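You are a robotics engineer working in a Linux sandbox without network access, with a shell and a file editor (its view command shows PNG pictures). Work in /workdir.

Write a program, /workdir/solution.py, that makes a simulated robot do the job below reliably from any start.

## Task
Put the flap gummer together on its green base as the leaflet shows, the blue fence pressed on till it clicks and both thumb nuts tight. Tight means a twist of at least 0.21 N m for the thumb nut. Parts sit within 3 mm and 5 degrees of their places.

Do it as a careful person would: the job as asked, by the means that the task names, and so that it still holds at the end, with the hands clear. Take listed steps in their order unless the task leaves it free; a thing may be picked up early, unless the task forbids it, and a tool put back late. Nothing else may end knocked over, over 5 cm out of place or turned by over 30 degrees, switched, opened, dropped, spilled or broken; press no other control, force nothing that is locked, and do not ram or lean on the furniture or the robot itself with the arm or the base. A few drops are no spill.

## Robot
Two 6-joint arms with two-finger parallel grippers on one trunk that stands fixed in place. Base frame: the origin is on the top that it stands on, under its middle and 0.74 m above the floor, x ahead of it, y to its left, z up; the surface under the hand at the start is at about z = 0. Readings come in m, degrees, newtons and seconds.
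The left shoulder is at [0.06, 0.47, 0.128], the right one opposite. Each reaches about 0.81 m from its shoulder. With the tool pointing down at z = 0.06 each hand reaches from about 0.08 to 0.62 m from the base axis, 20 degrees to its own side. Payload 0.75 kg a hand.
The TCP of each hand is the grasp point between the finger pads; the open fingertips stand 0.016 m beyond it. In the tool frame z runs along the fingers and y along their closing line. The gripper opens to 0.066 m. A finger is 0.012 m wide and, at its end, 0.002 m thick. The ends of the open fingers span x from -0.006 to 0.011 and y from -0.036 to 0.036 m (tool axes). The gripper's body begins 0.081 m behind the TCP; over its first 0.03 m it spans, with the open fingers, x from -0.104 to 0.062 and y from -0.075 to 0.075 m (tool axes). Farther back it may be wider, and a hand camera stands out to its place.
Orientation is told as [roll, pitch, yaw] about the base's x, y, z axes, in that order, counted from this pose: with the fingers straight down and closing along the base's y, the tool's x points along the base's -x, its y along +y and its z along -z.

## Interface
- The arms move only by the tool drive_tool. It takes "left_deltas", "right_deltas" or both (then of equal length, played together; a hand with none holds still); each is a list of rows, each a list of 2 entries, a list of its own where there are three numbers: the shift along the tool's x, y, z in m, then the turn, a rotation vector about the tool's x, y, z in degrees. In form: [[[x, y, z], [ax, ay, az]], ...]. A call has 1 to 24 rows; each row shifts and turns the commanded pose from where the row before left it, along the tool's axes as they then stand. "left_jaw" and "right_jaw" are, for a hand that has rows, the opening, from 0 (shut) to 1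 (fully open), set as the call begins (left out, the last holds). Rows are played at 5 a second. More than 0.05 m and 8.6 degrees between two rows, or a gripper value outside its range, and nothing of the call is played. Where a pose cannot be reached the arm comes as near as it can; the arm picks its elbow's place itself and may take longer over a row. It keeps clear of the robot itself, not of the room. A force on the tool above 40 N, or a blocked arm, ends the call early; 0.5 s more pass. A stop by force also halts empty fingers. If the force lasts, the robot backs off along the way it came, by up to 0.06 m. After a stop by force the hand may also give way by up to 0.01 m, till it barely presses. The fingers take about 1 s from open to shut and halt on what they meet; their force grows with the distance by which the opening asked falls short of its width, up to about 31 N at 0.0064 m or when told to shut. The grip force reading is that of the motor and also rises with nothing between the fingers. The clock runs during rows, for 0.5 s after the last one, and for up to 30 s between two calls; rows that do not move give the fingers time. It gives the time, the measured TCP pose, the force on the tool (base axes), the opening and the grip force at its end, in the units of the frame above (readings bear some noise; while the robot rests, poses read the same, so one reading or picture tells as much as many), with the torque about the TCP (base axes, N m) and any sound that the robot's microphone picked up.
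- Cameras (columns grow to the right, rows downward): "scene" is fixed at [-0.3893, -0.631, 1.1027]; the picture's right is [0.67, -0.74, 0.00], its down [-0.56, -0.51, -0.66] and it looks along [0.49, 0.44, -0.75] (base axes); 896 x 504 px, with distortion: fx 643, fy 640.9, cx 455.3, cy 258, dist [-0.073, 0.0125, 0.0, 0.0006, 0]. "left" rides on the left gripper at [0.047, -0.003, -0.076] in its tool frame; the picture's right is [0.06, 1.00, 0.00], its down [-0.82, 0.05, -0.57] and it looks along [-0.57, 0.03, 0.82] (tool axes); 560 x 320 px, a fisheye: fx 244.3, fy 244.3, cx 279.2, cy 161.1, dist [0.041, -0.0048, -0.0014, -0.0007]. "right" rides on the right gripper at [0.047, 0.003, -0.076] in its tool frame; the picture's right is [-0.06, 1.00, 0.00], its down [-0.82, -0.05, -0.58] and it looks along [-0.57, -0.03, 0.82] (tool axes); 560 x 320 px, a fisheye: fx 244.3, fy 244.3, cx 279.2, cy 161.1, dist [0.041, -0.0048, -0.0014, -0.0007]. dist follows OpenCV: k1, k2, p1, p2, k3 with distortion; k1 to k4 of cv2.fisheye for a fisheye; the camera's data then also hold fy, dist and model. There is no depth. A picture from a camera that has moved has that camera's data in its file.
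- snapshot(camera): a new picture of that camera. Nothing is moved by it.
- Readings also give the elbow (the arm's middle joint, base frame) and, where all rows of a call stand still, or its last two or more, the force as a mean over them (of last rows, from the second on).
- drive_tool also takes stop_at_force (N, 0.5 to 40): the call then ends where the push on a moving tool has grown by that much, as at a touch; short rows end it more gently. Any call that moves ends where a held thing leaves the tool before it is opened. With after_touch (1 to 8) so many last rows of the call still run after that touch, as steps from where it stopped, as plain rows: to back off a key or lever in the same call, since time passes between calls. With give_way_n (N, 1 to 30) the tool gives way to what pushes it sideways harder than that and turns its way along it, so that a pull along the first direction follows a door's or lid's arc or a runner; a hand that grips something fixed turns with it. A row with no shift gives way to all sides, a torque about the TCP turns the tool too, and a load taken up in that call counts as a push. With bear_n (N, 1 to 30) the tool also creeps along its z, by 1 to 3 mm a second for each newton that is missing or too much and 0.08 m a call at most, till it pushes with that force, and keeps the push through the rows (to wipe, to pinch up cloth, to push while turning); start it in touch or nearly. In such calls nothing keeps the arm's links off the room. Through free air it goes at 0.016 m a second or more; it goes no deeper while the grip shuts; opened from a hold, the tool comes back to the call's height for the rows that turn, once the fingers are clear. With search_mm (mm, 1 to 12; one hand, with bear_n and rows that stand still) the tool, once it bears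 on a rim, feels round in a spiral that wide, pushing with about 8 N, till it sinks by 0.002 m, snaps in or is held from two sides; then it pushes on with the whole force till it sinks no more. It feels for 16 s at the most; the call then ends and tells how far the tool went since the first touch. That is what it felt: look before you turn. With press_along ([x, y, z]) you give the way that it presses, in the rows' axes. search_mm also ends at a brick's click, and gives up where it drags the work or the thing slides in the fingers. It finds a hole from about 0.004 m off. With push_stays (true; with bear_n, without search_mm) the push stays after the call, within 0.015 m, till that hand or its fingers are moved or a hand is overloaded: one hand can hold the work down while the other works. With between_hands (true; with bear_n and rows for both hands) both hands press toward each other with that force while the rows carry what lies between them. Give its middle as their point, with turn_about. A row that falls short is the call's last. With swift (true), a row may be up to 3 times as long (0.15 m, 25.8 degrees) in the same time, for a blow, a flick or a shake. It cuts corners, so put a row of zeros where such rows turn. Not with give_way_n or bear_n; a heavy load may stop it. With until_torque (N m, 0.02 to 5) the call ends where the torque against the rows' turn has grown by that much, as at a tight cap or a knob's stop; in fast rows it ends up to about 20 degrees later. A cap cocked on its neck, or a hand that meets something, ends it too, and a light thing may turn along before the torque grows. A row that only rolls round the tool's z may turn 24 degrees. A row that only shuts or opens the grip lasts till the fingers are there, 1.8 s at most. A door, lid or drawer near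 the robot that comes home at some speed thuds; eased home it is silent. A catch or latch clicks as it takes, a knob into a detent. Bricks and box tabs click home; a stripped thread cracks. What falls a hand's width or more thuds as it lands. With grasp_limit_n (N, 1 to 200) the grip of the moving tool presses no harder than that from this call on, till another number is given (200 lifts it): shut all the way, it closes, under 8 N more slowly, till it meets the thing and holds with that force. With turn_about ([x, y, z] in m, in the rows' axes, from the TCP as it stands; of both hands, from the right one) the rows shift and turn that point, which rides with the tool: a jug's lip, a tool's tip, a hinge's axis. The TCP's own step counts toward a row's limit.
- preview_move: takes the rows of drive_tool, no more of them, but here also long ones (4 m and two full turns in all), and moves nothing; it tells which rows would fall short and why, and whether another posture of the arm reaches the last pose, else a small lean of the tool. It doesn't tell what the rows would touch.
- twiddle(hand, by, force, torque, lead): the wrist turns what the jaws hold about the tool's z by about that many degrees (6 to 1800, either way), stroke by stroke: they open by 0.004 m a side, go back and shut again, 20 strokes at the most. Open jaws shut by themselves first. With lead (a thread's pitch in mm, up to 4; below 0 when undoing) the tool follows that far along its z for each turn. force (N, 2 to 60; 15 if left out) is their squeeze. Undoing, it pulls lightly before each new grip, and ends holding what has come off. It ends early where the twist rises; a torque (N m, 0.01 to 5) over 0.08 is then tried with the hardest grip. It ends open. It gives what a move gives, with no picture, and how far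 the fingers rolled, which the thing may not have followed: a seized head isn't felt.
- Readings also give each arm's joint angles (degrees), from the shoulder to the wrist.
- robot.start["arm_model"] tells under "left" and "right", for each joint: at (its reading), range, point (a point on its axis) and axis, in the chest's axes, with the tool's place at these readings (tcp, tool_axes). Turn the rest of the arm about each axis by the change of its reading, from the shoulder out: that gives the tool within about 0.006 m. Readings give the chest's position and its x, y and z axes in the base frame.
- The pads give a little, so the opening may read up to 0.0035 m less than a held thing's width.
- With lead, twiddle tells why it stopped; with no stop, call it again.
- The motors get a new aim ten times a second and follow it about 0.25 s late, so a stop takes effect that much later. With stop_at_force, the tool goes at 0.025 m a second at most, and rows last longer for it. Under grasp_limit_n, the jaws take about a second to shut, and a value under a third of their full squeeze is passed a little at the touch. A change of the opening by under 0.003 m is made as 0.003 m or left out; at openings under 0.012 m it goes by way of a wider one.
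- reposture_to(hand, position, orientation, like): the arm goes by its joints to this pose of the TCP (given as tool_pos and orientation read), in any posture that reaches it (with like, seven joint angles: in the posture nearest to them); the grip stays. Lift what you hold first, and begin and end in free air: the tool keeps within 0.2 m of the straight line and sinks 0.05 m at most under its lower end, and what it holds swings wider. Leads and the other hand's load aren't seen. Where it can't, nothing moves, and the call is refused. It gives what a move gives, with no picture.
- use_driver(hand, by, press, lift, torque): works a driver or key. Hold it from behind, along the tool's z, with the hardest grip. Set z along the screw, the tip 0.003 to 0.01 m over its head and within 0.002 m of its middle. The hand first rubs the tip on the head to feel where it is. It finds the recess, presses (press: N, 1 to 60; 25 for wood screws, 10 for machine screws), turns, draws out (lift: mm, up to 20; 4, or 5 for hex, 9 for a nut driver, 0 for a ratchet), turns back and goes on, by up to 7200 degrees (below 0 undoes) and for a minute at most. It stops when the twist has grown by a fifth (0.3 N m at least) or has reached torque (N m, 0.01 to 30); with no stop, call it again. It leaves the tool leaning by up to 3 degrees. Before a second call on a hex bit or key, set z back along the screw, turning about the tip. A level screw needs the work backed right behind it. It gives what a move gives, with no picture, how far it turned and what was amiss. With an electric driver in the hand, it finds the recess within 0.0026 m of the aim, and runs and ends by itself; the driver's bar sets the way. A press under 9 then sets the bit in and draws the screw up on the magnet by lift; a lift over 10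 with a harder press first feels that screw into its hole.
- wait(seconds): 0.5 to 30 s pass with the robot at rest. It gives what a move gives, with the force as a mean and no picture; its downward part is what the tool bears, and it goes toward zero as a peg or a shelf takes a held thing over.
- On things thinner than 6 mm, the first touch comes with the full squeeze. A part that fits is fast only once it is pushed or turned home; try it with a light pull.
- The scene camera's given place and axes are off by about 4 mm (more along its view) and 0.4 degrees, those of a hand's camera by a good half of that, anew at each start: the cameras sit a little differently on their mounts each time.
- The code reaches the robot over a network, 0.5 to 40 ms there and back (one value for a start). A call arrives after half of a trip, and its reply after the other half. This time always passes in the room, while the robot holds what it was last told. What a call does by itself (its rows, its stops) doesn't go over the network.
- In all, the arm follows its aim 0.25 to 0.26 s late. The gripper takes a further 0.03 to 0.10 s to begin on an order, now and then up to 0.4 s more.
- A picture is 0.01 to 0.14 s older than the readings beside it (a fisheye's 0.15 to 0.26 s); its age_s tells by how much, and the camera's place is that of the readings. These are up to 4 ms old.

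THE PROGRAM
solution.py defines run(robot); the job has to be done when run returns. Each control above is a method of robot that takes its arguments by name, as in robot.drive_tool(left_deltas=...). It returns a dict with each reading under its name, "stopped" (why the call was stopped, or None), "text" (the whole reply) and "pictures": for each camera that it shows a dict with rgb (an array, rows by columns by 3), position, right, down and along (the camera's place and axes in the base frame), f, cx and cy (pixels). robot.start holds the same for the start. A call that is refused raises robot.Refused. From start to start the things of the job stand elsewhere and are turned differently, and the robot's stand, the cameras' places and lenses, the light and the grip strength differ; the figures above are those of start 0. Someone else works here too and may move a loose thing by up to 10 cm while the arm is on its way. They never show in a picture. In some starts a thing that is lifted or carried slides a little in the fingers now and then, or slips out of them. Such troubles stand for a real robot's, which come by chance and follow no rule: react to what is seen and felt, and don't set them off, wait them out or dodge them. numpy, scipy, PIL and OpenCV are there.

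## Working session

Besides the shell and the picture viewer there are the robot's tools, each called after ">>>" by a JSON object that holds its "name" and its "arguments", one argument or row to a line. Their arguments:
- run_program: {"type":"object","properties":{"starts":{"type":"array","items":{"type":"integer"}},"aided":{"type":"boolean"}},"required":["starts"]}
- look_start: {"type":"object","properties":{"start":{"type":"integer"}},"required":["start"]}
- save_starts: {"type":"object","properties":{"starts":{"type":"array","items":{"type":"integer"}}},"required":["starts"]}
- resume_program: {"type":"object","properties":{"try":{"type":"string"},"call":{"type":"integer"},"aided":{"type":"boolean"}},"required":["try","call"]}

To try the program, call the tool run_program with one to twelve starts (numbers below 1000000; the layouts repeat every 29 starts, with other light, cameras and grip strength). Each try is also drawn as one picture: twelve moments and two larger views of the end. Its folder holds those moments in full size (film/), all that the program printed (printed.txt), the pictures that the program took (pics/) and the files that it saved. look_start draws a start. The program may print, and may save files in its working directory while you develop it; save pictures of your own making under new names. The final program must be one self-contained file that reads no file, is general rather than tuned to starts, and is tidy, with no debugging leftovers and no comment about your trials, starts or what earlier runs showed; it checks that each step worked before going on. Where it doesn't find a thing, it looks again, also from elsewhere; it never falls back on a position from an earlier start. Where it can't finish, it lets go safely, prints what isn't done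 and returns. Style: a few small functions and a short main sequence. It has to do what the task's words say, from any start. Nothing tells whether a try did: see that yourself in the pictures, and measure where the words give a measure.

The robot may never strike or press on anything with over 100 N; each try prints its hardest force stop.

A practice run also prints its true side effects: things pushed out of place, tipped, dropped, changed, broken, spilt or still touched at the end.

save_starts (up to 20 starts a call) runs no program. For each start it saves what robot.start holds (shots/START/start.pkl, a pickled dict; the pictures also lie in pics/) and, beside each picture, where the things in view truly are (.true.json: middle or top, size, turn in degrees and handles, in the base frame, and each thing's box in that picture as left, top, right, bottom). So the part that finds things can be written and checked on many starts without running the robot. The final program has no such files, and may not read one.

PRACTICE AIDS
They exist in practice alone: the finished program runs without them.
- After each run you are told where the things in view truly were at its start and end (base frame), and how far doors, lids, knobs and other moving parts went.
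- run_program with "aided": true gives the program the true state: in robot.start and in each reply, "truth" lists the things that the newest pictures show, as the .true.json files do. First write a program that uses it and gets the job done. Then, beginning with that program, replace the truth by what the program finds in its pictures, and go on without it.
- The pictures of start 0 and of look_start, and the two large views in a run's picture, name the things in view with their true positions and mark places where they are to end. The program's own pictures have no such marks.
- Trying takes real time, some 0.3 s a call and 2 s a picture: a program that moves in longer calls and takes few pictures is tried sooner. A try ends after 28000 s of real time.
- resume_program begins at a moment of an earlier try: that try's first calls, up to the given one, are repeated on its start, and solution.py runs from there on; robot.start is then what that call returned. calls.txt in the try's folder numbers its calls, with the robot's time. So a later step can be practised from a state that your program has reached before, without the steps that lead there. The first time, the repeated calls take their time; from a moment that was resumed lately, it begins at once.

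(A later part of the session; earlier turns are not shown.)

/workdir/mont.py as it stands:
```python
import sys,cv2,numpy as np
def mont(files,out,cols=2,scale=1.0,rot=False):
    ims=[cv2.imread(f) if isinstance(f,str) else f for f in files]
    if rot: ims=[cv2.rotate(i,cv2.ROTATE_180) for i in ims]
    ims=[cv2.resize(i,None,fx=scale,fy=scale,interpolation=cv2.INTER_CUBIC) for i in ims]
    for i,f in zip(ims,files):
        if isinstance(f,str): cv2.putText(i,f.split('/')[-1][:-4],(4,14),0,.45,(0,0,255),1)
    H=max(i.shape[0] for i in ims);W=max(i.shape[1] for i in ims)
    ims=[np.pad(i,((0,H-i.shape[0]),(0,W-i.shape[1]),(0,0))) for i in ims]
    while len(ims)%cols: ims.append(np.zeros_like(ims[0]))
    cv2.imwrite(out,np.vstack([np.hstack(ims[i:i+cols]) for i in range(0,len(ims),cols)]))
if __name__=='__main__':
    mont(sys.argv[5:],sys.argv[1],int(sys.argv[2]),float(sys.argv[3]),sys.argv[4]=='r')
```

View /workdir/runs/055_start162/film.png

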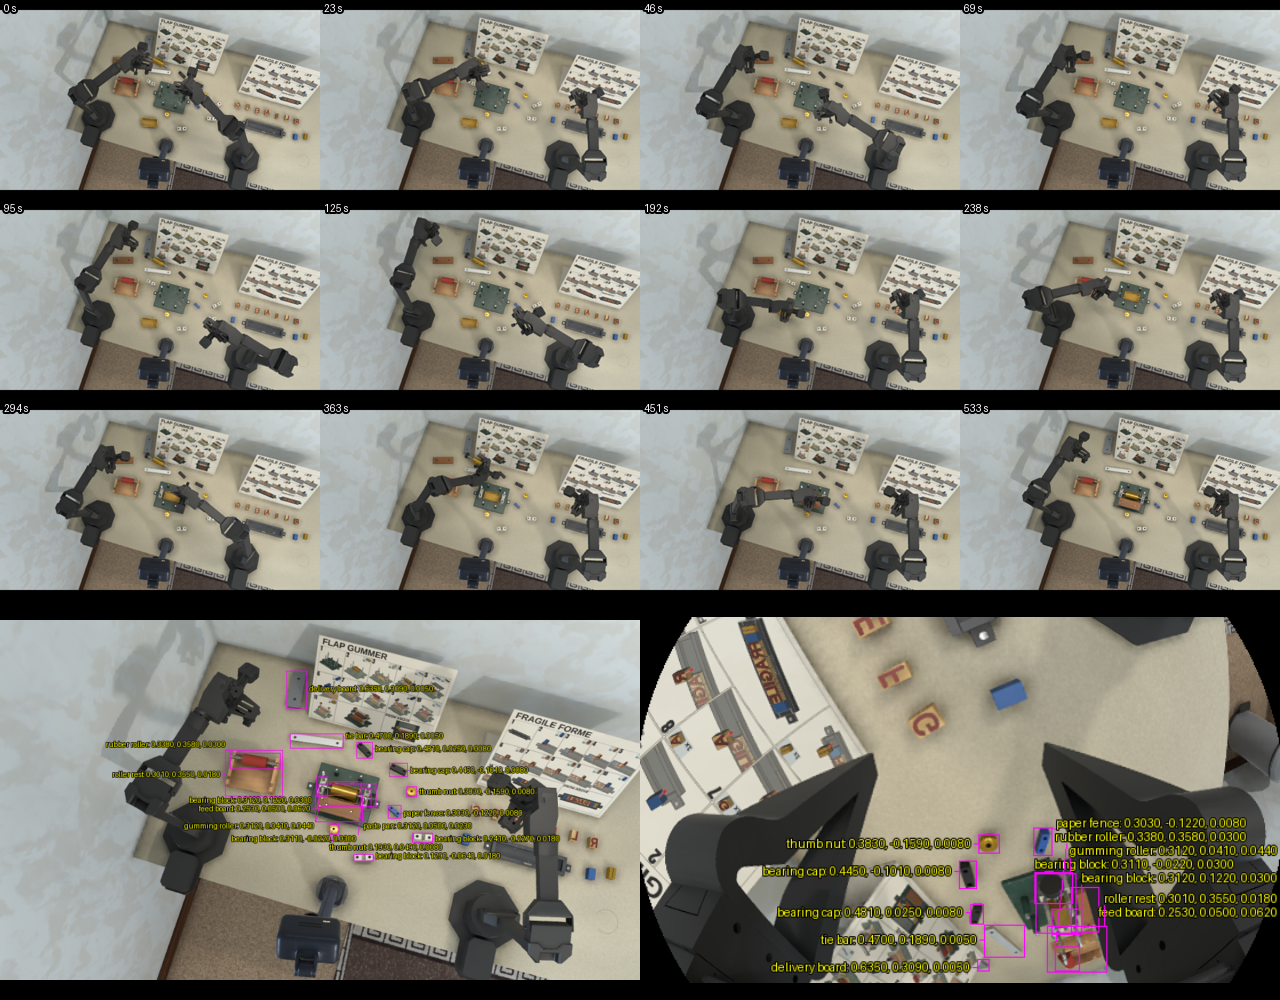

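```bash
cd /workdir; wc -l src/*; cat src/e_room.py src/g_plan.py
```

```text
   204 src/a_geometry.py
   198 src/b_parts.py
   331 src/c_vision.py
   281 src/d_arm.py
    62 src/e_room.py
   338 src/f_bench.py
   199 src/g_plan.py
   448 src/h_handling.py
  2061 total


# ---------------------------------------------------------------- the room

STAND = Shape(box(0, 100, -212, 212, 0, 305, 'white'))


def upright(height, T, pad):
    return Thing(Shape(slab(1, 1, 0, height, 'black')), T, pad)


def level_at(height):
    return Thing(Shape(slab(4000, 4000, -1000, 0, 'table')), flat(z=height))


class Room:
    """A chart of where the table is bare, and the walls, leaflets and parts of the robot that stand on it."""

    CELL = 5 * MM

    def __init__(self, arms):
        self.cells = np.stack(np.meshgrid(np.arange(-0.15, 0.95, self.CELL), np.arange(-0.9, 1.0, self.CELL), 0), -1)[:, :, 0]
        self.sum, self.weight = np.zeros((2, *self.cells.shape[:2]))
        self.known = self.sum > 0
        self.robot = [upright(20, flat(), 0.054), upright(70, flat(), 0.042), upright(500, flat(z=0.095) @ tilted(lean=-19), 0.03)]
        self.robot += [upright(26, flat(*arm.shoulder[:2]), 0.12) for arm in arms]
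        self.span = abs(arms[0].shoulder[1]) + 0.105

    def chart(self, view):
        pixels = view.project(self.cells).astype(np.float32)
        distance = norm(self.cells - view.pose[:3, 3], axis=-1)
        weight = cv2.remap(view.clear, pixels, None, cv2.INTER_NEAREST) * (distance < view.range + 0.1) / distance ** 8
        self.sum += weight * cv2.remap(likeness(cv2.GaussianBlur(view.image, (0, 0), 1), 'table'), pixels, None, cv2.INTER_LINEAR)
        self.weight += weight
        self.bare = cv2.morphologyEx((self.sum > 0.62 * self.weight).astype(np.uint8), cv2.MORPH_OPEN, np.ones((2, 2))) > 0
        self.erase([])
        x, y, _ = self.cells[self.free > 0.02].T
        self.corner = np.array([max(x.max(), 0.6), max(y.max(), self.span - 0.02)]) + 0.02
        walls = Shape(box(0, 1000, -3000, 1000, -1000, 2000, 'table'), box(-3000, 1000, 0, 1000, -1000, 2000, 'table'))
        self.leaflets = self.find_leaflets()
        self.things = [*self.robot, Thing(walls, flat(*self.corner)), *self.leaflets]

    def erase(self, things):
        """Take things that are known by themselves off the chart, with their shadows."""
        self.known |= clearance(self.cells[:, :, None] + 0.01 * UP, 0, things) < 0.02
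        self.free = cv2.distanceTransform((self.bare | self.known).astype(np.uint8), cv2.DIST_L2, 5) * self.CELL

    def find_leaflets(self):
        """Leaflets lean back toward the wall from a long straight edge with bare table before it and at its ends."""
        layer = cv2.GaussianBlur(np.where(self.weight > 0, self.bare - 0.5, 0), (0, 0), 1.5)
        probes = [(layer, x, y, weight / 27) for y in np.linspace(-0.19, 0.19, 9)
                  for x, weight in ((-0.01, 1), (0.01, -1), (0.06, -0.5), (0.12, -0.5))]
        probes += [(layer, 0.015, s * y, weight / 9) for s in BOTH for y, weight in ((0.222, 1), (0.198, -1))]
        best, turn = match_probes(probes, np.arange(-10, 10.1) * DEG, self.CELL)
        best *= abs(self.corner[0] - 0.22 - self.cells[..., 0]) < 0.11
        peaks = (best >= cv2.dilate(best, np.ones((81, 41)))) & (best > 0.4)
        return [Thing(STAND, flat(*at, yaw) @ tilted(lean=26)) for at, yaw in zip(self.cells[peaks], turn[peaks])]

    def room_at(self, points):
        """How far these points are from anything but bare table."""
        j, i, _ = np.moveaxis(((points - self.cells[0, 0]) / self.CELL).round().astype(int), -1, 0)
        return self.free[np.clip(i, 0, self.free.shape[0] - 1), np.clip(j, 0, self.free.shape[1] - 1)]


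# ---------------------------------------------------------------- planning

LIFT = 0.06


def ease(arm, tools, rise, opening, things):
    """How easily the arm holds each of some poses and goes straight up from it: 0 at best, -inf if it cannot."""
    heights = np.linspace(0, rise, int(rise / 0.035) + 2)
    q = arm.inverse(np.stack([raised(tools, height) for height in heights], -3))
    room = arm.room(q).min(-2) / DEG
    able = (room.min(-1) > 0) & (np.ptp(q[..., 5], axis=-1) < 1)
    q, opening = q[able], np.broadcast_to(opening, able.shape)[able]
    gap = np.full(len(q), 5 * MM)
    for first in range(0, len(q), 1000):
        batch = slice(first, first + 1000)
        gap[batch] = np.min([arm.clearance(postures, opening[batch], things, most=5 * MM) for postures in q[batch].swapaxes(0, 1)], 0)
    strain = (np.maximum([2.5, 0, 25, 0, 4, 18] - room[able], 0) / [1.2, 1, 12, 1, 3, 15]).sum(1)
    failed = sum(norm((q - posture) * LEVERS, axis=-1).min(1) < 0.05 for posture in arm.setbacks)
    score = np.full(able.shape, -np.inf)
    score[able] = np.where(gap > 0, -(3.5 - gap / MM * 0.7) ** 2 - strain ** 2 - 10 * failed, -np.inf)
    return score


def opening(width):
    return np.minimum(width + 18 * MM, 66 * MM)


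def picking(arm, kind, poses, things, grips=slice(None), turns=slice(None)):
    """Ease of picking a part up from each pose, with each turn of its symmetry and each grip."""
    poses = poses + np.maximum(kind.rise - poses[:, 2:3, 3:], 0) * (flat(z=1) - np.eye(4))
    tools = poses[:, None, None] @ kind.turns[turns, None] @ kind.grips[grips]
    return ease(arm, tools, LIFT, opening(kind.widths[grips]), things) + kind.turn_merit[turns, None]


def putting(arm, kind, poses, rise, things, grips=slice(None)):
    """Ease of putting a part down at each pose with each grip."""
    return ease(arm, poses[:, None] @ kind.grips[grips], rise, kind.widths[grips] + 8 * MM, things)


class Move:
    """Which arm carries a part, by which turn and grip, and to where: a seat, or else a pose on the table.

    With rake, the tool's pose behind the part, the part is not gripped but pushed there.
    """

    def __init__(self, score, arm=None, part=None, turn=0, grip=0, goal=None, seat=None, rake=None):
        self.score, self.arm, self.part, self.turn, self.grip = score, arm, part, turn, grip
        self.goal, self.seat, self.rake = goal, seat, rake


def best_of(moves):
    return max([Move(-np.inf), *moves], key=lambda move: move.score)


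def scatter(bench, kind, points):
    """Poses of a part that stands at each point, turned at random, and its dots."""
    poses = np.array([flat(*at, bench.random.uniform(-np.pi, np.pi)) for at in points + UP * kind.rise])
    return poses, kind.shape.dots @ poses[:, :3, :3].swapaxes(1, 2) + poses[:, None, :3, 3]


def free_spots(bench, kind, things, aside):
    """Poses at which a part can lie, and how good each is: on bare table or, for a moment, on a board of the gummer."""
    cells = bench.patch(bench.base[:3, 3], 0.5)
    cells = cells[bench.room.room_at(cells) > 0.02]
    odds = 0.15 + np.exp(-(cells[:, 1] / 0.12) ** 2)
    at = bench.random.choice(cells, 1500, p=odds / odds.sum()) + bench.random.uniform(-0.018, 0.018, (1500, 3)) * [1, 1, 0]
    poses, dots = scatter(bench, kind, at)
    gap = np.minimum(bench.room.room_at(dots).min(1), clearance(dots, 0, things[1:]) - 5 * MM)
    spots, scores = [poses[gap > 0.01]], [-((0.03 - gap[gap > 0.01].clip(max=0.03)) / 0.012) ** 2]
    for top in [] if aside else bench.boards():
        poses, dots = scatter(bench, kind, apply(top, bench.random.uniform(-1, 1, (150, 3)) * [0.03, 0.004, 0]))
        fits = (abs(apply(inv(top), dots)[..., 1]).max(1) < 0.022) & (clearance(dots + 5 * MM * UP, 0, things) > 4 * MM)
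        spots, scores = [*spots, poses[fits]], [*scores, np.full(fits.sum(), -3)]
    return np.concatenate(spots), np.concatenate(scores)


def to_come(bench, kind):
    """What will stand on the base by the time the last part of a kind is needed."""
    last = max(index for index, seat in enumerate(LEAFLET) if seat.kind is kind.upright)
    return [Thing(BASE.shape, bench.base), *(Thing(seat.kind.shape, bench.base @ seat.pose) for seat in LEAFLET[:last])]


def relay(bench, part, things, spots, onward, choices=12):
    """The best move of a part to one of some poses on the table, given how good each of them is."""
    kind, best, moves = part.kind, np.argsort(-onward)[:250], []
    for arm in bench.arms:
        picks = picking(arm, kind, part.pose[None], things)[0] + kind.merit
        grips = np.argsort(-picks.max(0))[:choices]
        totals = putting(arm, kind, spots[best], LIFT, things, grips) + picks.max(0)[grips] + onward[best, None]
        at, grip = np.unravel_index(totals.argmax(), totals.shape)
        moves.append(Move(totals.max(), arm, part, picks[:, grips[grip]].argmax(), grips[grip], spots[best[at]]))
    return best_of(moves)


def set_right(bench, part, things):
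    """The best move that lets a tipped part fall right side up or nearer to that, or else takes it to another place."""
    spots, scores = free_spots(bench, part.kind.upright, things, True)
    righted = spots @ bench.random.choice(part.kind.rightings, len(spots))
    return best_of([relay(bench, part, things, righted, scores - 2, 36), relay(bench, part, things, spots, scores - 22)])


def plan(bench, part, seat, things, direct=True):
    """The best next move of a part toward its seat: straight there, or by way of a free spot on the table."""
    kind, moves, last = part.kind, [], {}
    if kind is not seat.kind:
        return set_right(bench, part, things)
    seats = bench.base @ seat.pose @ (kind.turns if kind is NUT else kind.turns[:1])
    for arm in bench.arms:
        first = picking(arm, kind, part.pose[None], things, kind.seating)[0] + kind.merit[kind.seating]
        last[arm] = putting(arm, kind, seats, seat.hover, things, kind.seating) - 15 * (arm.side == seat.shun)
        totals = first[:, None] + last[arm]
        turn, at, grip = np.unravel_index(totals.argmax(), totals.shape)
        moves += direct * [Move(totals.max(), arm, part, turn, kind.seating[grip], seats[at], seat)]
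        last[arm] = last[arm].max(0) + kind.merit[kind.seating]
    if best_of(moves).score > max(scores.max() for scores in last.values()) - 5:
        return best_of(moves)
    spots, onward = free_spots(bench, kind, things, not direct)
    fixed = [thing for thing in things if not isinstance(thing, Part)] + ([] if direct else to_come(bench, kind))
    ahead = [np.full(len(spots), -60)]
    for arm, scores in last.items():
        grips = np.argsort(-scores)[:8 if kind is not NUT else 1]
        again = picking(arm, kind, spots, fixed, kind.seating[grips], slice(kind.symmetry))
        ahead.append((again.max(1) + scores[grips]).max(1))
    onward = onward + np.max(ahead, axis=0) - 3 - 2 * norm(spots[:, :2, 3] - bench.base[:2, 3], axis=1)
    return best_of([*moves, relay(bench, part, things, spots, onward)])


def handiness(bench, kind, T, things):
    """How easily a part at T can be picked up, by the best grip of either hand."""
    return max((picking(arm, kind, T[None], things) + kind.merit).max() for arm in bench.arms)


def raking(bench, part):
    """The moves that rake a part over the table with the fingertips, the ways that it neither tips nor rolls."""
    kind, things, width = part.kind, bench.obstacles(part), 0.7 * part.kind.face[1]
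    size = np.ptp(kind.shape.boxes[0], axis=0)
    gaps, leans, yaws = np.array([(gap, lean, yaw) for gap in (11, 19, 30) for lean in LEANS for yaw in (0, 180)]).T
    for side in [side for side in range(4) if size[side % 2] > 1.4 * size[2]]:
        frame = flat(*part.middle[:2], part.middle[2] - kind.rise, heading(part.pose) + side * np.pi / 2)
        behind = -size[side % 2] / 2 / MM - gaps
        tools = frame @ np.array([grip_pose(x, 2, 0, 0, lean, yaw) for x, lean, yaw in zip(behind, leans, yaws)])
        for way in (0.06, 0.1):
            shift = pose(frame[:3, 0] * way)
            swept = apply(part.pose, kind.shape.dots) + np.linspace(0.2, 1, 5)[:, None, None] * shift[:3, 3]
            if clearance(swept, 0, things[1:]).min() > 0 and bench.room.room_at(swept).min() > 0:
                onward = handiness(bench, kind, shift @ part.pose, things) - 12 - 30 * way - gaps / 10 - (leans / 30) ** 2
                for arm in bench.arms:
                    scores = onward + ease(arm, tools, LIFT, width, [*things, part]) + ease(arm, shift @ tools, LIFT, width, things)
                    yield Move(scores.max(), arm, part, goal=shift @ part.pose, rake=tools[scores.argmax()])


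def hemmed_in(bench, part):
    """Whether a part would be much harder to take once the parts before it are built up."""
    things = bench.obstacles(part)
    now, then = (handiness(bench, part.kind, part.pose, things + more) for more in ([], to_come(bench, part.kind)))
    return then < now - 6


def lying_on(bench, thing):
    """The loose parts that lie on a thing, or reach well over it."""
    above = Thing(Shape(slab(*thing.shape.size[:2] / MM, -100, 200, 'white')), thing.pose @ flat(*thing.shape.middle[:2]))
    return [part for part in bench.lying(thing) if part.kind is not REST and part.middle[2] > thing.pose[2, 3] + 5 * MM
            and clearance(apply(part.pose, part.shape.dots * [1, 0.3, 1])[None], 0, [above])[0] < -2 * MM]


def set_aside(bench, part):
    """The best move that takes a part out of the way, or else what lies on it."""
    part = [*lying_on(bench, part), part][0]
    return plan(bench, part, next(seat for seat in LEAFLET if seat.kind is part.kind.upright), bench.obstacles(part), direct=False)


def next_move(bench, seat):
    """What to carry next so as to fill a seat: a part for it, or one that is in the way."""
    on_base = lying_on(bench, Thing(BASE.shape, bench.base))
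    parts = [part for part in on_base if part.kind.upright is seat.kind] or bench.loose(seat.kind)
    if not parts:
        raise Trouble(f'no {seat.kind.name} is to be seen')
    best = best_of(plan(bench, part, seat, bench.obstacles(part)) for part in parts)
    part = best.part or parts[0]
    near = [other for other in bench.loose() if other.kind is not REST and norm(other.middle - bench.base[:3, 3]) < 0.28]
    hemmed = [other for other in near if seat is LEAFLET[0] and hemmed_in(bench, other)]
    for other in on_base + hemmed + lying_on(bench, part):
        move = set_aside(bench, other)
        if move.part and (other is not part or part.kind is PAN):
            return move
    if best.score < -20:
        for other in sorted(bench.lying(part), key=lambda other: norm(other.middle - part.middle))[:3]:
            things = [thing for thing in bench.obstacles(part) if thing is not other]
            if other.kind is not REST and plan(bench, part, seat, things).score > best.score + 10:
                move = set_aside(bench, other)
                if move.part:
                    return move
    best = best if best.score > -25 else best_of([best, *raking(bench, part)])
    if best.part is None:
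        bench.forget(part)
        raise Trouble(f'no hand can take the {seat.kind.name}')
    return best
```

```bash
cd /workdir; cat dev.py; cat build.sh; cat resume.py; cat tnutflip.py; tail -30 runs/055_start162/calls.txt | cut -c1-220; ls runs/055_start162/pics | tail -20
```

```text
"""development helpers"""
import sys,pickle,cv2,numpy as np,glob,json,time
sys.path.insert(0,'/workdir')
from mont import mont
np.set_printoptions(precision=3,suppress=True,linewidth=170)
G={'say':lambda *a:0,'brief':lambda *a:0,'checkpoint':lambda *a:0}
for f in sorted(glob.glob('/workdir/src/[a-y]_*.py')):
    exec(compile(open(f).read(),f,'exec'),G)
globals().update({k:v for k,v in G.items() if not k.startswith('__')})
def draw(v,items,k=3,crop=None,around=(),im=None,rot=True):
    im=cv2.resize((200*v.image[...,::-1].clip(0,1.35)**.7).astype(np.uint8),None,fx=k,fy=k,interpolation=cv2.INTER_CUBIC)
    uv=Edges(v,items,around,gap=2,most=3000).pixels if items else []
    for p in (np.array(uv)+.5)*k-.5: cv2.circle(im,tuple((p*16).round().astype(int)),12 if k>1.5 else 6,(0,0,255),-1,cv2.LINE_AA,4)
    if crop is not None and len(uv):
        lo=(np.maximum(uv.min(0)-crop,0)*k).astype(int); hi=((uv.max(0)+crop)*k).astype(int); im=im[lo[1]:hi[1],lo[0]:hi[0]]
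    return cv2.rotate(im,cv2.ROTATE_180) if rot else im
def tool(r,h):
    T=np.eye(4);T[:3,:3]=Rotation.from_euler('xyz',r[h+'_orientation'],degrees=True).as_matrix();T[:3,3]=r[h+'_tool_pos'];return T@DOWN
def campose(p):
    u,_,v=np.linalg.svd(np.array([p['right'],p['down'],p['along']]).T); T=np.eye(4); T[:3,:3]=u@v; T[:3,3]=p['position']; return T
SV=[0,1,6,12,18,19,20,24,25,13,15,22]
def survey(s): return [l for l in pickle.load(open(f'/workdir/runs/008_start{s}/log.pkl','rb')) if 'pic' in l]
def start(s): return pickle.load(open(f'/workdir/shots/{s%29}/start.pkl','rb'))
class Fake:
    def __init__(s,st): s.start=st
    def snapshot(s,camera): return {'pictures':{camera:s.pic}}
def replay(arm,l):
    arm.take(l['r']); arm.robot.pic=l['pic']; return arm.look()
KN={k.name:k for k in KINDS}
def true_pose(t):
    k=KN[t['name']]; yaw=t['yaw']*DEG+(np.pi/2 if t['size'][0]<t['size'][1] else 0)
    c=np.array(t['centre']); T=flat(*c,yaw)
    return T@pose(-(k.shape.low+k.shape.high)/2)
def truths(L):
    out={}
    for l in L:
        for t in l['truth'] or []: out[(t['name'],round(t['centre'][0],2),round(t['centre'][1],2))]=t
    return list(out.values())
def calibrated(s):
    base,off=pickle.load(open('/workdir/cal8.pkl','rb'))[s]; rb=Fake(start(s)); arms={h:Arm(rb,h) for h in('left','right')}
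    for a,o in zip(arms.values(),off): a.offsets=o[:len(a.offsets)]
    return base,arms
def load(run):
    d=f'/workdir/runs/{run}'; return pickle.load(open(d+'/log.pkl','rb'))
def shots(run,offsets=None):
    """list of (arm side, view, tool, width, call number, truth) for every snapshot of a run"""
    st,log=load(run); rb=Fake(st); arms={h:Arm(rb,h) for h in('left','right')}; out=[]
    if offsets is not None:
        for a,o in zip(arms.values(),offsets): a.offsets=o
    for n,(name,kw,r) in enumerate(log):
        if name=='snapshot' and kw['camera'] in arms:
            a=arms[kw['camera']]; rb.pic=r['pictures'][a.side]; v=a.look(); v.tool,v.side,v.width,v.n,v.truth=a.tool,a.side,a.width,n+1,r.get('truth'); out.append(v)
        elif isinstance(r,dict) and 'left_width' in r:
            for a in arms.values(): a.take(r)
    return out
def errors(parts,truth,shift=np.zeros(3)):
    out=[]; tr=[t for t in truth if t['name'] in KN]
    for p in parts:
        c=apply(p.pose,(p.shape.low+p.shape.high)/2)
        ts=[t for t in tr if t['name']==p.kind.name]
        if not ts: out.append(f'{p.kind.name}: no truth'); continue
        t=min(ts,key=lambda t:norm(c-t['centre'])); d=(c-t['centre'])/MM
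        a=((heading(p.pose)-heading(true_pose(t)))/DEG+90)%180-90
        if norm(d[:2])>10 or abs(d[2])>6 or (abs(a)>4 and p.kind is not NUT): out.append(f'{p.kind.name}: {d.round()} {a:.0f}')
    return out
def wrap(a): return (a+np.pi)%(2*np.pi)-np.pi
#!/bin/sh
cd /workdir
if [ "$1" = final ]; then cat src/*.py | grep -v '# dev$' > solution.py; else cat src/*.py spy.py "$@" > solution.py; fi
python -c "import ast;ast.parse(open('/workdir/solution.py').read())"
"""resume.py RUN FIRST [LAST] [extra.py]: builds a solution.py that goes on from a checkpoint"""
import sys,pickle,glob,zlib,base64,os
d=f'/workdir/runs/{sys.argv[1]}'; first=int(sys.argv[2]); last=int(sys.argv[3]) if len(sys.argv)>3 else 99
st=pickle.load(open(d+'/check.pkl','rb'))[first]; start=pickle.load(open(d+'/log.pkl','rb'))[0]
for p in start['pictures'].values(): p['rgb']=p['rgb']//8*8
open('/workdir/state.py','w').write('STATE = %r\n'%base64.b64encode(zlib.compress(pickle.dumps((st,start,first,last)))))
os.system('/workdir/build.sh state.py '+' '.join(sys.argv[4:]))
print('try',os.path.basename(d),'call',st['call'],os.path.getsize('/workdir/solution.py'))
from dev import *
ck=pickle.load(open('runs/053_start151/check.pkl','rb'))
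for run in ('053_start151','053_start145','053_start152','053_start155'):
  st=pickle.load(open(f'runs/{run}/check.pkl','rb'))[14]
  b=Bench(Fake(start(0))); r=b.room; b.base=st['base']; b.headroom=.035
  for name,T,seat in st['parts']:
    b.parts.append(Part(KN[name],T)); b.parts[-1].seat=None if seat is None else LEAFLET[seat]
  n=r.bare.size; r.bare=np.unpackbits(st['bare'])[:n].reshape(r.bare.shape)>0; r.known=np.unpackbits(st['known'])[:n].reshape(r.bare.shape)>0; r.corner=st['corner']; r.erase([])
  walls=Shape(box(0,1000,-3000,1000,-1000,2000,'table'),box(-3000,1000,0,1000,-1000,2000,'table')); r.leaflets=[Thing(STAND,T) for T in st['sheets']]; r.things=[*r.robot,Thing(walls,flat(*r.corner)),*r.leaflets]
  p=b.loose(NUT)[0]; seat=LEAFLET[14]; p.pose=b.base@seat.pose; p.overturned()
  def show(mv): 
    g=mv.part.kind.grips[mv.grip]; print(run,mv.arm.side,'%.1f'%mv.score,'pick z',(mv.part.pose@mv.part.kind.turns[mv.turn]@g)[:3,2].round(2),'put z',(mv.goal@g)[:3,2].round(2),'goal',mv.goal[:3,3].round(3),mv.goal[:3,2].round(2))
  t=time.time(); mv=next_move(b,seat); show(mv)
  b.parts.remove(p); T=mv.goal@p.kind.lies; k=NUT.attitudes[1]; c=apply(T,NUT.shape.middle); ax=T[:3,2]
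  q=Part(k,flat(c[0],c[1],0,np.arctan2(ax[1],ax[0])+np.pi/2)); b.parts.append(q); print('  axis check',(q.pose@k.lies)[:3,2].round(2),ax.round(2))
  show(next_move(b,seat)); print('  %.0fs'%(time.time()-t))
325 462.5 s snapshot
326 469.7 s drive_tool
327 471.6 s drive_tool
328 472.8 s drive_tool
329 473.6 s reposture_to
330 476.6 s drive_tool
331 476.6 s snapshot
332 478.5 s reposture_to
333 482.7 s drive_tool
334 482.7 s snapshot
335 488.7 s drive_tool
336 489.9 s drive_tool
337 490.7 s reposture_to
338 492.8 s drive_tool
339 492.9 s snapshot
340 494.1 s reposture_to
341 497.5 s drive_tool
342 497.5 s snapshot
343 503.8 s reposture_to
344 505.3 s drive_tool
345 506.4 s drive_tool
346 513.1 s reposture_to
347 514.7 s drive_tool
348 515.8 s drive_tool
349 522.4 s reposture_to
350 524.0 s drive_tool
351 524.9 s drive_tool
352 531.0 s reposture_to
353 532.5 s drive_tool
354 533.5 s drive_tool
343_left.json
343_left.png
345_left.json
345_left.png
350_left.json
350_left.png
354_left.json
354_left.png
356_left.json
356_left.png
366_left.json
366_left.png
373_left.json
373_left.png
376_left.json
376_left.png
381_left.json
381_left.png
384_left.json
384_left.png
```

```bash
cd /workdir; cat src/f_bench.py
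```

```text
# ---------------------------------------------------------------- the bench

class Part(Thing):
    """A part of the kit. Unless it was found at the start it is a stray one, which may have fallen over."""

    def __init__(self, kind, T):
        super().__init__(kind.shape, T)
        self.kind, self.seat, self.stray = kind, None, True

    @property
    def middle(self):
        return self.pose[:3, 3]

    def overturned(self):
        """Take the part to be upside down from now on; gives the trouble to raise."""
        self.kind = OVERTURNED[self.kind]
        self.shape = self.kind.shape
        return Trouble(f'the {self.kind.name} seems to be upside down')


class Bench:
    """The arms, and all that is known of what lies around them."""

    def __init__(self, robot):
        self.robot, self.random = robot, np.random.default_rng(0)
        self.arms = [Arm(robot, side) for side in ('left', 'right')]
        self.room, self.base, self.parts, self.headroom, self.busy = Room(self.arms), None, [], 0.16, None
        self.lost = {}
        picture = robot.start['pictures']['scene']
        self.scene = View(picture, camera_pose(picture))
        self.room.chart(self.scene)

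    def loose(self, kind=None):
        return [part for part in self.parts if not part.seat and kind in (None, part.kind.upright)]

    def filled(self, seat):
        return any(part.seat is seat for part in self.parts)

    def forget(self, part):
        self.parts.remove(part)
        self.lost[part.kind.upright] = part.middle * [1, 1, 0]

    def built(self, base=None, but=None):
        """The base and what sits on it, as shapes and poses; not the pan once it lies in the roller's shade."""
        base, seats = self.base if base is None else base, [seat for seat in LEAFLET if self.filled(seat) and seat is not but]
        shaded = any(seat.kind is GUMMER for seat in seats)
        return [(BASE.shape, base), *((seat.kind.shape, base @ seat.pose) for seat in seats[shaded:])]

    def boards(self):
        """The tops of the boards that are in place."""
        seats = [seat for seat in LEAFLET if seat.kind in (FEED, DELIVERY) and self.filled(seat)]
        return [self.base @ raised(seat.pose, seat.kind.face[2]) for seat in seats]

    def lying(self, but=None):
        held = [arm.part for arm in self.arms]
        return [part for part in self.loose() if part is not but and part not in held]

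    def bodies(self, near, but=None):
        """Shapes and poses that may hide what lies at a point."""
        bodies = self.built() + [(part.shape, part.pose) for part in self.lying(but)]
        return [(shape, T) for shape, T in bodies if norm(T[:2, 3] - near[:2]) < 0.13 + norm(shape.high[:2])]

    def obstacles(self, but=None, floor=-4 * MM):
        built = [] if self.base is None else [Thing(*body) for body in self.built()]
        return [level_at(floor), *self.room.things, *built, *self.lying(but)]

    def waypoints(self, arm, goal, count=400):
        """Random postures about the straight way to a goal."""
        tools = arm.forward(arm.q + self.random.uniform(-0.4, 1.4, (count, 1)).clip(0, 1) * (goal - arm.q))
        tools[:, :2, 3] += (arm.shoulder[:2] - tools[:, :2, 3]) * self.random.uniform(-0.1, 0.35, (count, 1))
        tools[:, 2, 3] += self.random.uniform(-0.08, 0.18, count)
        q = arm.inverse(tools)
        return q[arm.allows(q)]

    def hazard(self, arm, postures):
        """How bad it would be to lose a part in these postures: it is best carried low, and not over the work."""
        tools = arm.forward(postures)[..., :3, 3]
        return 15 * np.maximum(tools[..., 2] - 0.09, 0) + np.clip(8 - 50 * norm((tools - self.base[:3, 3])[..., :2], axis=-1), 0, 3)

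    def route(self, arm, goal, width):
        """Postures that lead to a goal by a short way that keeps well clear of everything."""
        things, load = self.obstacles(floor=self.headroom), apply(arm.held, arm.part.shape.dots) if arm.part else np.zeros((0, 3))
        nodes = self.waypoints(arm, goal)
        nodes = np.vstack([arm.q, goal, nodes[arm.clearance(nodes, width, things, load) > 0.022][:70]])
        length = norm((nodes[:, None] - nodes) * LEVERS, axis=-1) + 1e-3
        cost, gaps = length + 0.05, {}
        if arm.part:
            cost *= 1 + self.hazard(arm, np.linspace(nodes[:, None], nodes, 7)).mean(0)
        while True:
            before, path = dijkstra(cost, indices=1, return_predecessors=True)[1], [0]
            while path[-1] != 1:
                path.append(before[path[-1]])
            legs = list(zip(path, path[1:]))
            if all(leg in gaps for leg in legs):
                break
            for i, j in set(legs) - set(gaps):
                gap = arm.clearance(np.linspace(nodes[i], nodes[j], int(length[i, j] / 0.015) + 3), width, things, load)
                gaps[i, j] = gaps[j, i] = gap
                cost[i, j] = cost[j, i] = cost[i, j] * (1 + 20 * np.mean((np.maximum(0.03 - gap, 0) / 0.02) ** 3))
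        gap = np.concatenate([gaps[leg] for leg in legs])
        if gap.min() < min(0, gap[0] - 5 * MM):
            arm.setbacks.append(goal)
            raise Trouble(f'no clear way for the {arm.side} arm')
        return nodes[path[1:]]

    def travel(self, arm, goal, jaw=None):
        """Take an arm to a posture, with the other one out of the way."""
        self.park(self.arms[arm is self.arms[0]])
        self.swing(arm, goal, jaw)

    def swing(self, arm, goal, jaw=None):
        arm.reset()
        arm.steer(self.route(arm, goal, max(arm.width, jaw or 0)), jaw=jaw, hold=1)
        arm.haven = goal

    def park(self, arm):
        if abs(arm.tool[1, 3]) < 0.37 or arm.tool[2, 3] < 0.2:
            goal = arm.inverse(flat(0.33, 0.87 * arm.shoulder[1], 0.25) @ DOWN)
            self.swing(arm, np.r_[goal[:5], np.clip(arm.q[5], -1, 1)])

    def outlooks(self, arm):
        """Postures high over the table with the hand pointing down."""
        swivels = np.sign(arm.shoulder[1]) * np.arange(-73, 18, 15) * DEG
        tools = [flat(*arm.shoulder[:2], 0.23, swivel) @ flat(reach, yaw=roll * DEG) @ DOWN
                 for swivel in swivels for reach in (0.26, 0.34, 0.42) for roll in range(-160, 161, 40)]
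        q = arm.inverse(np.array(tools))
        q = q[arm.allows(q)]
        return q[arm.clearance(q, 0.066, self.obstacles()) > 0.03]

    def look_over(self, points, wanted, arms=None):
        """Look from a new posture that shows much of some points. Gives the arm, its view and how well each shows."""
        choices = []
        for arm in arms or self.arms:
            q = self.outlooks(arm)
            local = (points - arm.forward(q)[:, None, :3, 3]) @ arm.forward(q)[:, :3, :3]
            pixels = arm.window.project(local).astype(np.float32)
            shown = cv2.remap(arm.openness, pixels, None, cv2.INTER_NEAREST)
            shown *= np.minimum(0.37 / norm(local - arm.mount[:3, 3], axis=-1), 1) ** 5
            gain = shown @ wanted / (1 + 0.5 * norm((q - arm.q) * LEVERS, axis=1))
            for earlier in arm.postures:
                gain *= 1 - 0.8 * np.exp(-(norm((q - earlier) * LEVERS, axis=1) / 0.15) ** 2)
            best = gain.argmax()
            choices.append((gain[best] * (1.0 if arm is self.busy else 0.7), arm, q[best], shown[best]))
        _, arm, q, shown = max(choices, key=lambda choice: choice[0])
        self.busy, arm.postures = arm, [*arm.postures[-15:], q]
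        self.travel(arm, q, jaw=0.066)
        return arm, arm.look(), shown

    def patch(self, middle, reach):
        """Points on the table within reach of a point and of an arm."""
        cells = self.room.cells[::7, ::7].reshape(-1, 3)
        reached = np.any([norm(cells[:, :2] - arm.shoulder[:2], axis=1) < 0.66 for arm in self.arms], axis=0)
        cells = cells[reached & (norm(cells[:, :2] - middle[:2], axis=1) < reach) & (cells[:, 0] > -0.05)]
        return cells[clearance(cells[:, None], 0, self.room.things) > 0]


# ---------------------------------------------------------------- finding things

def fit_base(bench, view, T, doubt, around=()):
    """Fit the base near the pose T, with those parts on it that have no play."""
    bodies, around = [(BASE.shape, T)], list(around)
    for part in bench.parts:
        if part.seat:
            (around if part.kind in (PAN, GUMMER, RUBBER, NUT) else bodies).append((part.shape, T @ part.seat.pose))
    fit = fit_pose(view, bodies, doubt, around, coarse=False)
    for _ in range(2):
        if fit.share < 0.72:
            again = fit_pose(view, [(shape, fit.pose @ inv(T) @ at) for shape, at in bodies], doubt, around)
            fit = max(fit, again, key=lambda fit: fit.share)
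    return fit


def find_base(bench):
    """Find the base, and from several views of it learn how far each arm's joints are from their readings."""
    guesses = spot(bench.scene, BASE, np.array([0.3, 0, 0]), 0.4)
    aim = guesses[0][1] if guesses else None
    for arm in bench.arms:
        for _ in range(12):
            points = bench.patch(np.array([0.3, 0.0]), 0.3) if aim is None else apply(aim, BASE.shape.dots[::10])
            _, view, _ = bench.look_over(points, np.ones(len(points)), [arm])
            for _, T in spot(view, BASE, points.mean(0) * [1, 1, 0], 0.3, 1):
                fit = fit_base(bench, view, T, spread(9, 2.5))
                fit = fit_pose(view, [(BASE.shape, fit.pose)], spread(4, 1), coarse=False)
                if fit.share > 0.6 and fit.count > 150:
                    arm.note(fit)
                    aim = bench.base = calibrate(bench.arms, fit.pose)
            if len(arm.sightings) >= 4:
                break
        else:
            raise Trouble(f'the {arm.side} hand does not see the green base')


def level(kind, T):
    """The pose T without the tilt that a part at rest cannot have."""
    return flat(*T[:3, 3], heading(T)) @ pose(turn=(0, -np.arcsin(T[2, 0]) * kind.rolls, 0))


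def recognise(bench, view, kind, T, but=None):
    """Fit a part that was spotted at T, no lower than the table; the fit's quality is 0 unless it is convincing."""
    around = bench.bodies(T[:3, 3], but)
    if kind.rolls:
        fit = fit_either_way(view, kind, T, around, 4, 14, 7)
        fit = fit_part(view, kind, level(kind, fit.pose), around, 2, 6, 4)
    else:
        fit = fit_either_way(view, kind, T, around, 4 + 4 * (kind is REST), 3, 0.7)
    eye, middle = view.pose[:3, 3], fit.pose[:3, 3]
    fit.pose = pose((eye - middle) * max(kind.rise - middle[2], 0) / (eye[2] - middle[2])) @ fit.pose
    convincing = fit.share > 0.62 and fit.colour > 0.25 and fit.ends > 0.15
    if convincing and kind.upright is FEED:
        pins = max(marked(view, FEED, flat(*fit.pose[:3, 3], heading(fit.pose) + turn), around) for turn in (0, np.pi))
        convincing = pins > 0.2 if kind is FEED else pins < -0.25 and norm(eye - middle) < 0.39
    if convincing and kind.upright is BLOCK and kind.holes and norm(eye - middle) < 0.23:
        convincing = notched(view, fit.pose) == (kind is BLOCK)
    fit.quality = fit.share * fit.colour ** 0.5 * min(fit.count / 60, 1) ** 0.5 * convincing
    return fit


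def claimed(bench, kind, T):
    """Whether a known part of the same colour lies at this place."""
    known = [Thing(part.shape, bench.base @ part.seat.pose) if part.seat else part
             for part in bench.parts if part.kind.colour == kind.colour]
    return clearance(T[None, None, :3, 3] + UP * (kind.face[2] / 2 - kind.rise), 0, known)[0] < 6 * MM


def missing(bench, kind):
    return kind.count - sum(part.kind.upright is kind for part in bench.parts)


def candidates(bench, views, kind, middle, reach):
    """Parts of a kind that seem to lie within reach of a point, each with how clearly it shows."""
    rollers, tried = [(part.shape, part.pose) for part in bench.lying() if part.kind.rolls], []
    spots = [(score, view, T) for view in views for score, T in spot(view, kind, middle, reach, covers=rollers)]
    for score, view, T in ranked(spots):
        fresh = sum(norm(T[:2, 3] - at) < 0.02 for at in tried) < 3 and not claimed(bench, kind, T)
        if fresh and len(tried) < 6 + 4 * missing(bench, kind.upright):
            tried.append(T[:2, 3])
            fit = recognise(bench, view, kind, T)
            if fit.quality * score > 0.2:
                yield fit.quality, score, Part(kind, level(kind, fit.pose))


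def survey(bench):
    """Look over all the table around the base, chart it and find the parts."""
    views, middle = [], bench.base[:3, 3]
    points = bench.patch(middle, 0.58)
    unseen = np.ones(len(points))
    while unseen.mean() > 0.05 and len(views) < 24:
        _, view, shown = bench.look_over(points, unseen)
        unseen *= 1 - 0.9 * shown
        views.append(view)
        bench.room.chart(view)
        unseen *= clearance(points[:, None], 0, bench.room.things) > 0
    for kind in KINDS:
        for _, part in ranked((quality * score, part) for quality, score, part in candidates(bench, views, kind, middle, 0.6)):
            if missing(bench, kind) and not claimed(bench, kind, part.pose):
                bench.parts.append(part)
    for part in bench.parts:
        part.stray = False
    bench.room.erase([Thing(BASE.shape, bench.base), *bench.parts])
    bench.headroom = 0.035


def borne_out(bench, part):
    """Whether a part that seems to lie somewhere also shows there from another side."""
    dots = apply(part.pose, part.shape.dots)
    _, view, _ = bench.look_over(dots, np.ones(len(dots)))
    fit = recognise(bench, view, part.kind, part.pose)
    say('   borne out %.2f' % fit.quality, inv(part.pose) @ fit.pose)  # dev
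    return fit.quality > 0


def unexplained(bench, view, kind, points):
    """Which of some points a view shows where nothing known has a kind's colour, and how much they have that colour."""
    fixed = [(thing.shape, thing.pose) for thing in bench.room.things]
    depth, which, colour, _ = view.trace(view.rays(view.grid(2)).reshape(-1, 3), fixed + bench.bodies(points.mean(0)))
    image, pixels = cv2.GaussianBlur(view.image, (0, 0), 1), view.project(points)
    like, expected = (np.maximum(likeness(rgb, kind.colour), likeness(rgb / 0.7, kind.colour)) for rgb in (image, colour[:, :3]))
    depth[(which >= 0) & ((which < len(fixed)) | (expected > 0.5))] = 0
    u, v = pixels.clip(0, view.size - 1).astype(int).T
    in_front = norm(points - view.pose[:3, 3], axis=1) < depth.reshape(view.size[1] // 2, -1)[v // 2, u // 2]
    seen = view.inside(pixels) * view.clear[v, u] * in_front
    return seen, seen * (like - 0.5 * likeness(image, 'table') - 0.3)[v, u]


def settle(bench, views, kind, T, shift, turn):
    """Fit a part, given by the pose of its middle, to one view after another. Gives how well it shows, and that pose."""
    qualities, around, origin = [], bench.bodies(T[:3, 3]), pose(-kind.shape.middle)
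    for view in views:
        fit = fit_pose(view, [(kind.shape, T @ origin)], seen_from(origin, spread(shift, turn)), around)
        qualities.append(fit.share * min(fit.count / 50, 1) * colour_match(view, kind, fit.pose, around) ** 0.15)
        T = fit.pose @ inv(origin) if fit.share > 0.5 else T
    return np.mean(qualities), T


def find_askew(bench, views, kind, near, cell=5 * MM):
    """Find a part at any tilt and height round a point: where all views show its colour, try it turned every way."""
    grid = np.mgrid[-36:37, -36:37, :28]
    points, body = near + cell * grid.reshape(3, -1).T, bench.random.uniform(-0.5, 0.5, (120, 3)) * kind.shape.size
    seen, like = np.array([unexplained(bench, view, kind, points) for view in views]).swapaxes(0, 1)
    filled = (like.sum(0) / (seen.sum(0) + 2) * (clearance(points[:, None], 0, bench.room.things) > 0)).reshape(grid.shape[1:])
    odds = gaussian_filter(filled, 1.5).ravel() * np.exp(-(norm((points - near)[:, :2], axis=1) / 0.25) ** 2)
    if odds.max() < 0.05:
        return None
    odds = np.maximum(odds - odds.max() / 2, 0) * (norm(points - points[odds.argmax()], axis=1) < 0.6 * kind.shape.size.max())
    shown = like.clip(0) @ odds
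    views, guesses = [views[k] for k in np.argsort(-shown)[:3] if shown[k] > 0.3 * shown.max()], []
    for turn in Rotation.from_quat(bench.random.normal(size=(300, 4))):
        at = bench.random.choice(points, 100, p=odds / odds.sum())
        scores = map_coordinates(filled, (at[:, None] + turn.apply(body) - points[0]).T / cell, order=1, cval=-0.3).mean(0)
        guesses.append((scores.max(), pose(at[scores.argmax()], turn.as_rotvec())))
    guesses = [settle(bench, views[:2], kind, T, 5, 10) for _, T in ranked(guesses)[:90]]
    guesses = [settle(bench, views[::-1], kind, T @ tilted(roll), 3, 4) for _, T in ranked(guesses)[:6] for roll in (0, 180)]
    quality, T = max(guesses, key=lambda guess: guess[0] + 0.04 * guess[1][2, 2])
    say('   askew %.2f' % quality, len(views), T)  # dev
    bench.last = quality, T, views  # dev
    if quality > 0.68 and len(views) > 1:
        return Part(*Askew.at(kind, T @ pose(-kind.shape.middle)))


def search(bench, kind, near):
    """Look for a missing part in ever wider circles round a point: on the table, the base or its boards, or else askew."""
    shelves, views = [(apply(bench.base, UP * BASE.face[2]), 0.11), *((top[:3, 3], 0.07) for top in bench.boards())], []
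    for reach in (0.13, 0.3, 0.6):
        points = bench.patch(near, reach)
        unseen = np.ones(len(points))
        for _ in range(4 + int(40 * reach ** 2)):
            _, view, shown = bench.look_over(points, unseen)
            unseen, views = unseen * (1 - 0.7 * shown), [*views, view]
            found = [(quality * score ** 0.3, part) for area in [(near, reach + 0.05), *shelves] for lying in kind.attitudes
                     for quality, score, part in candidates(bench, [view], lying, *area)]
            for _, part in ranked(found)[:2]:
                say('   seems', kind.attitudes.index(part.kind), '%.2f' % _, part.pose)  # dev
                if borne_out(bench, part):
                    return bench.parts.append(part)
        if reach < 0.6 and not kind.rolls and (part := find_askew(bench, views, kind, near)):
            return bench.parts.append(part)
```

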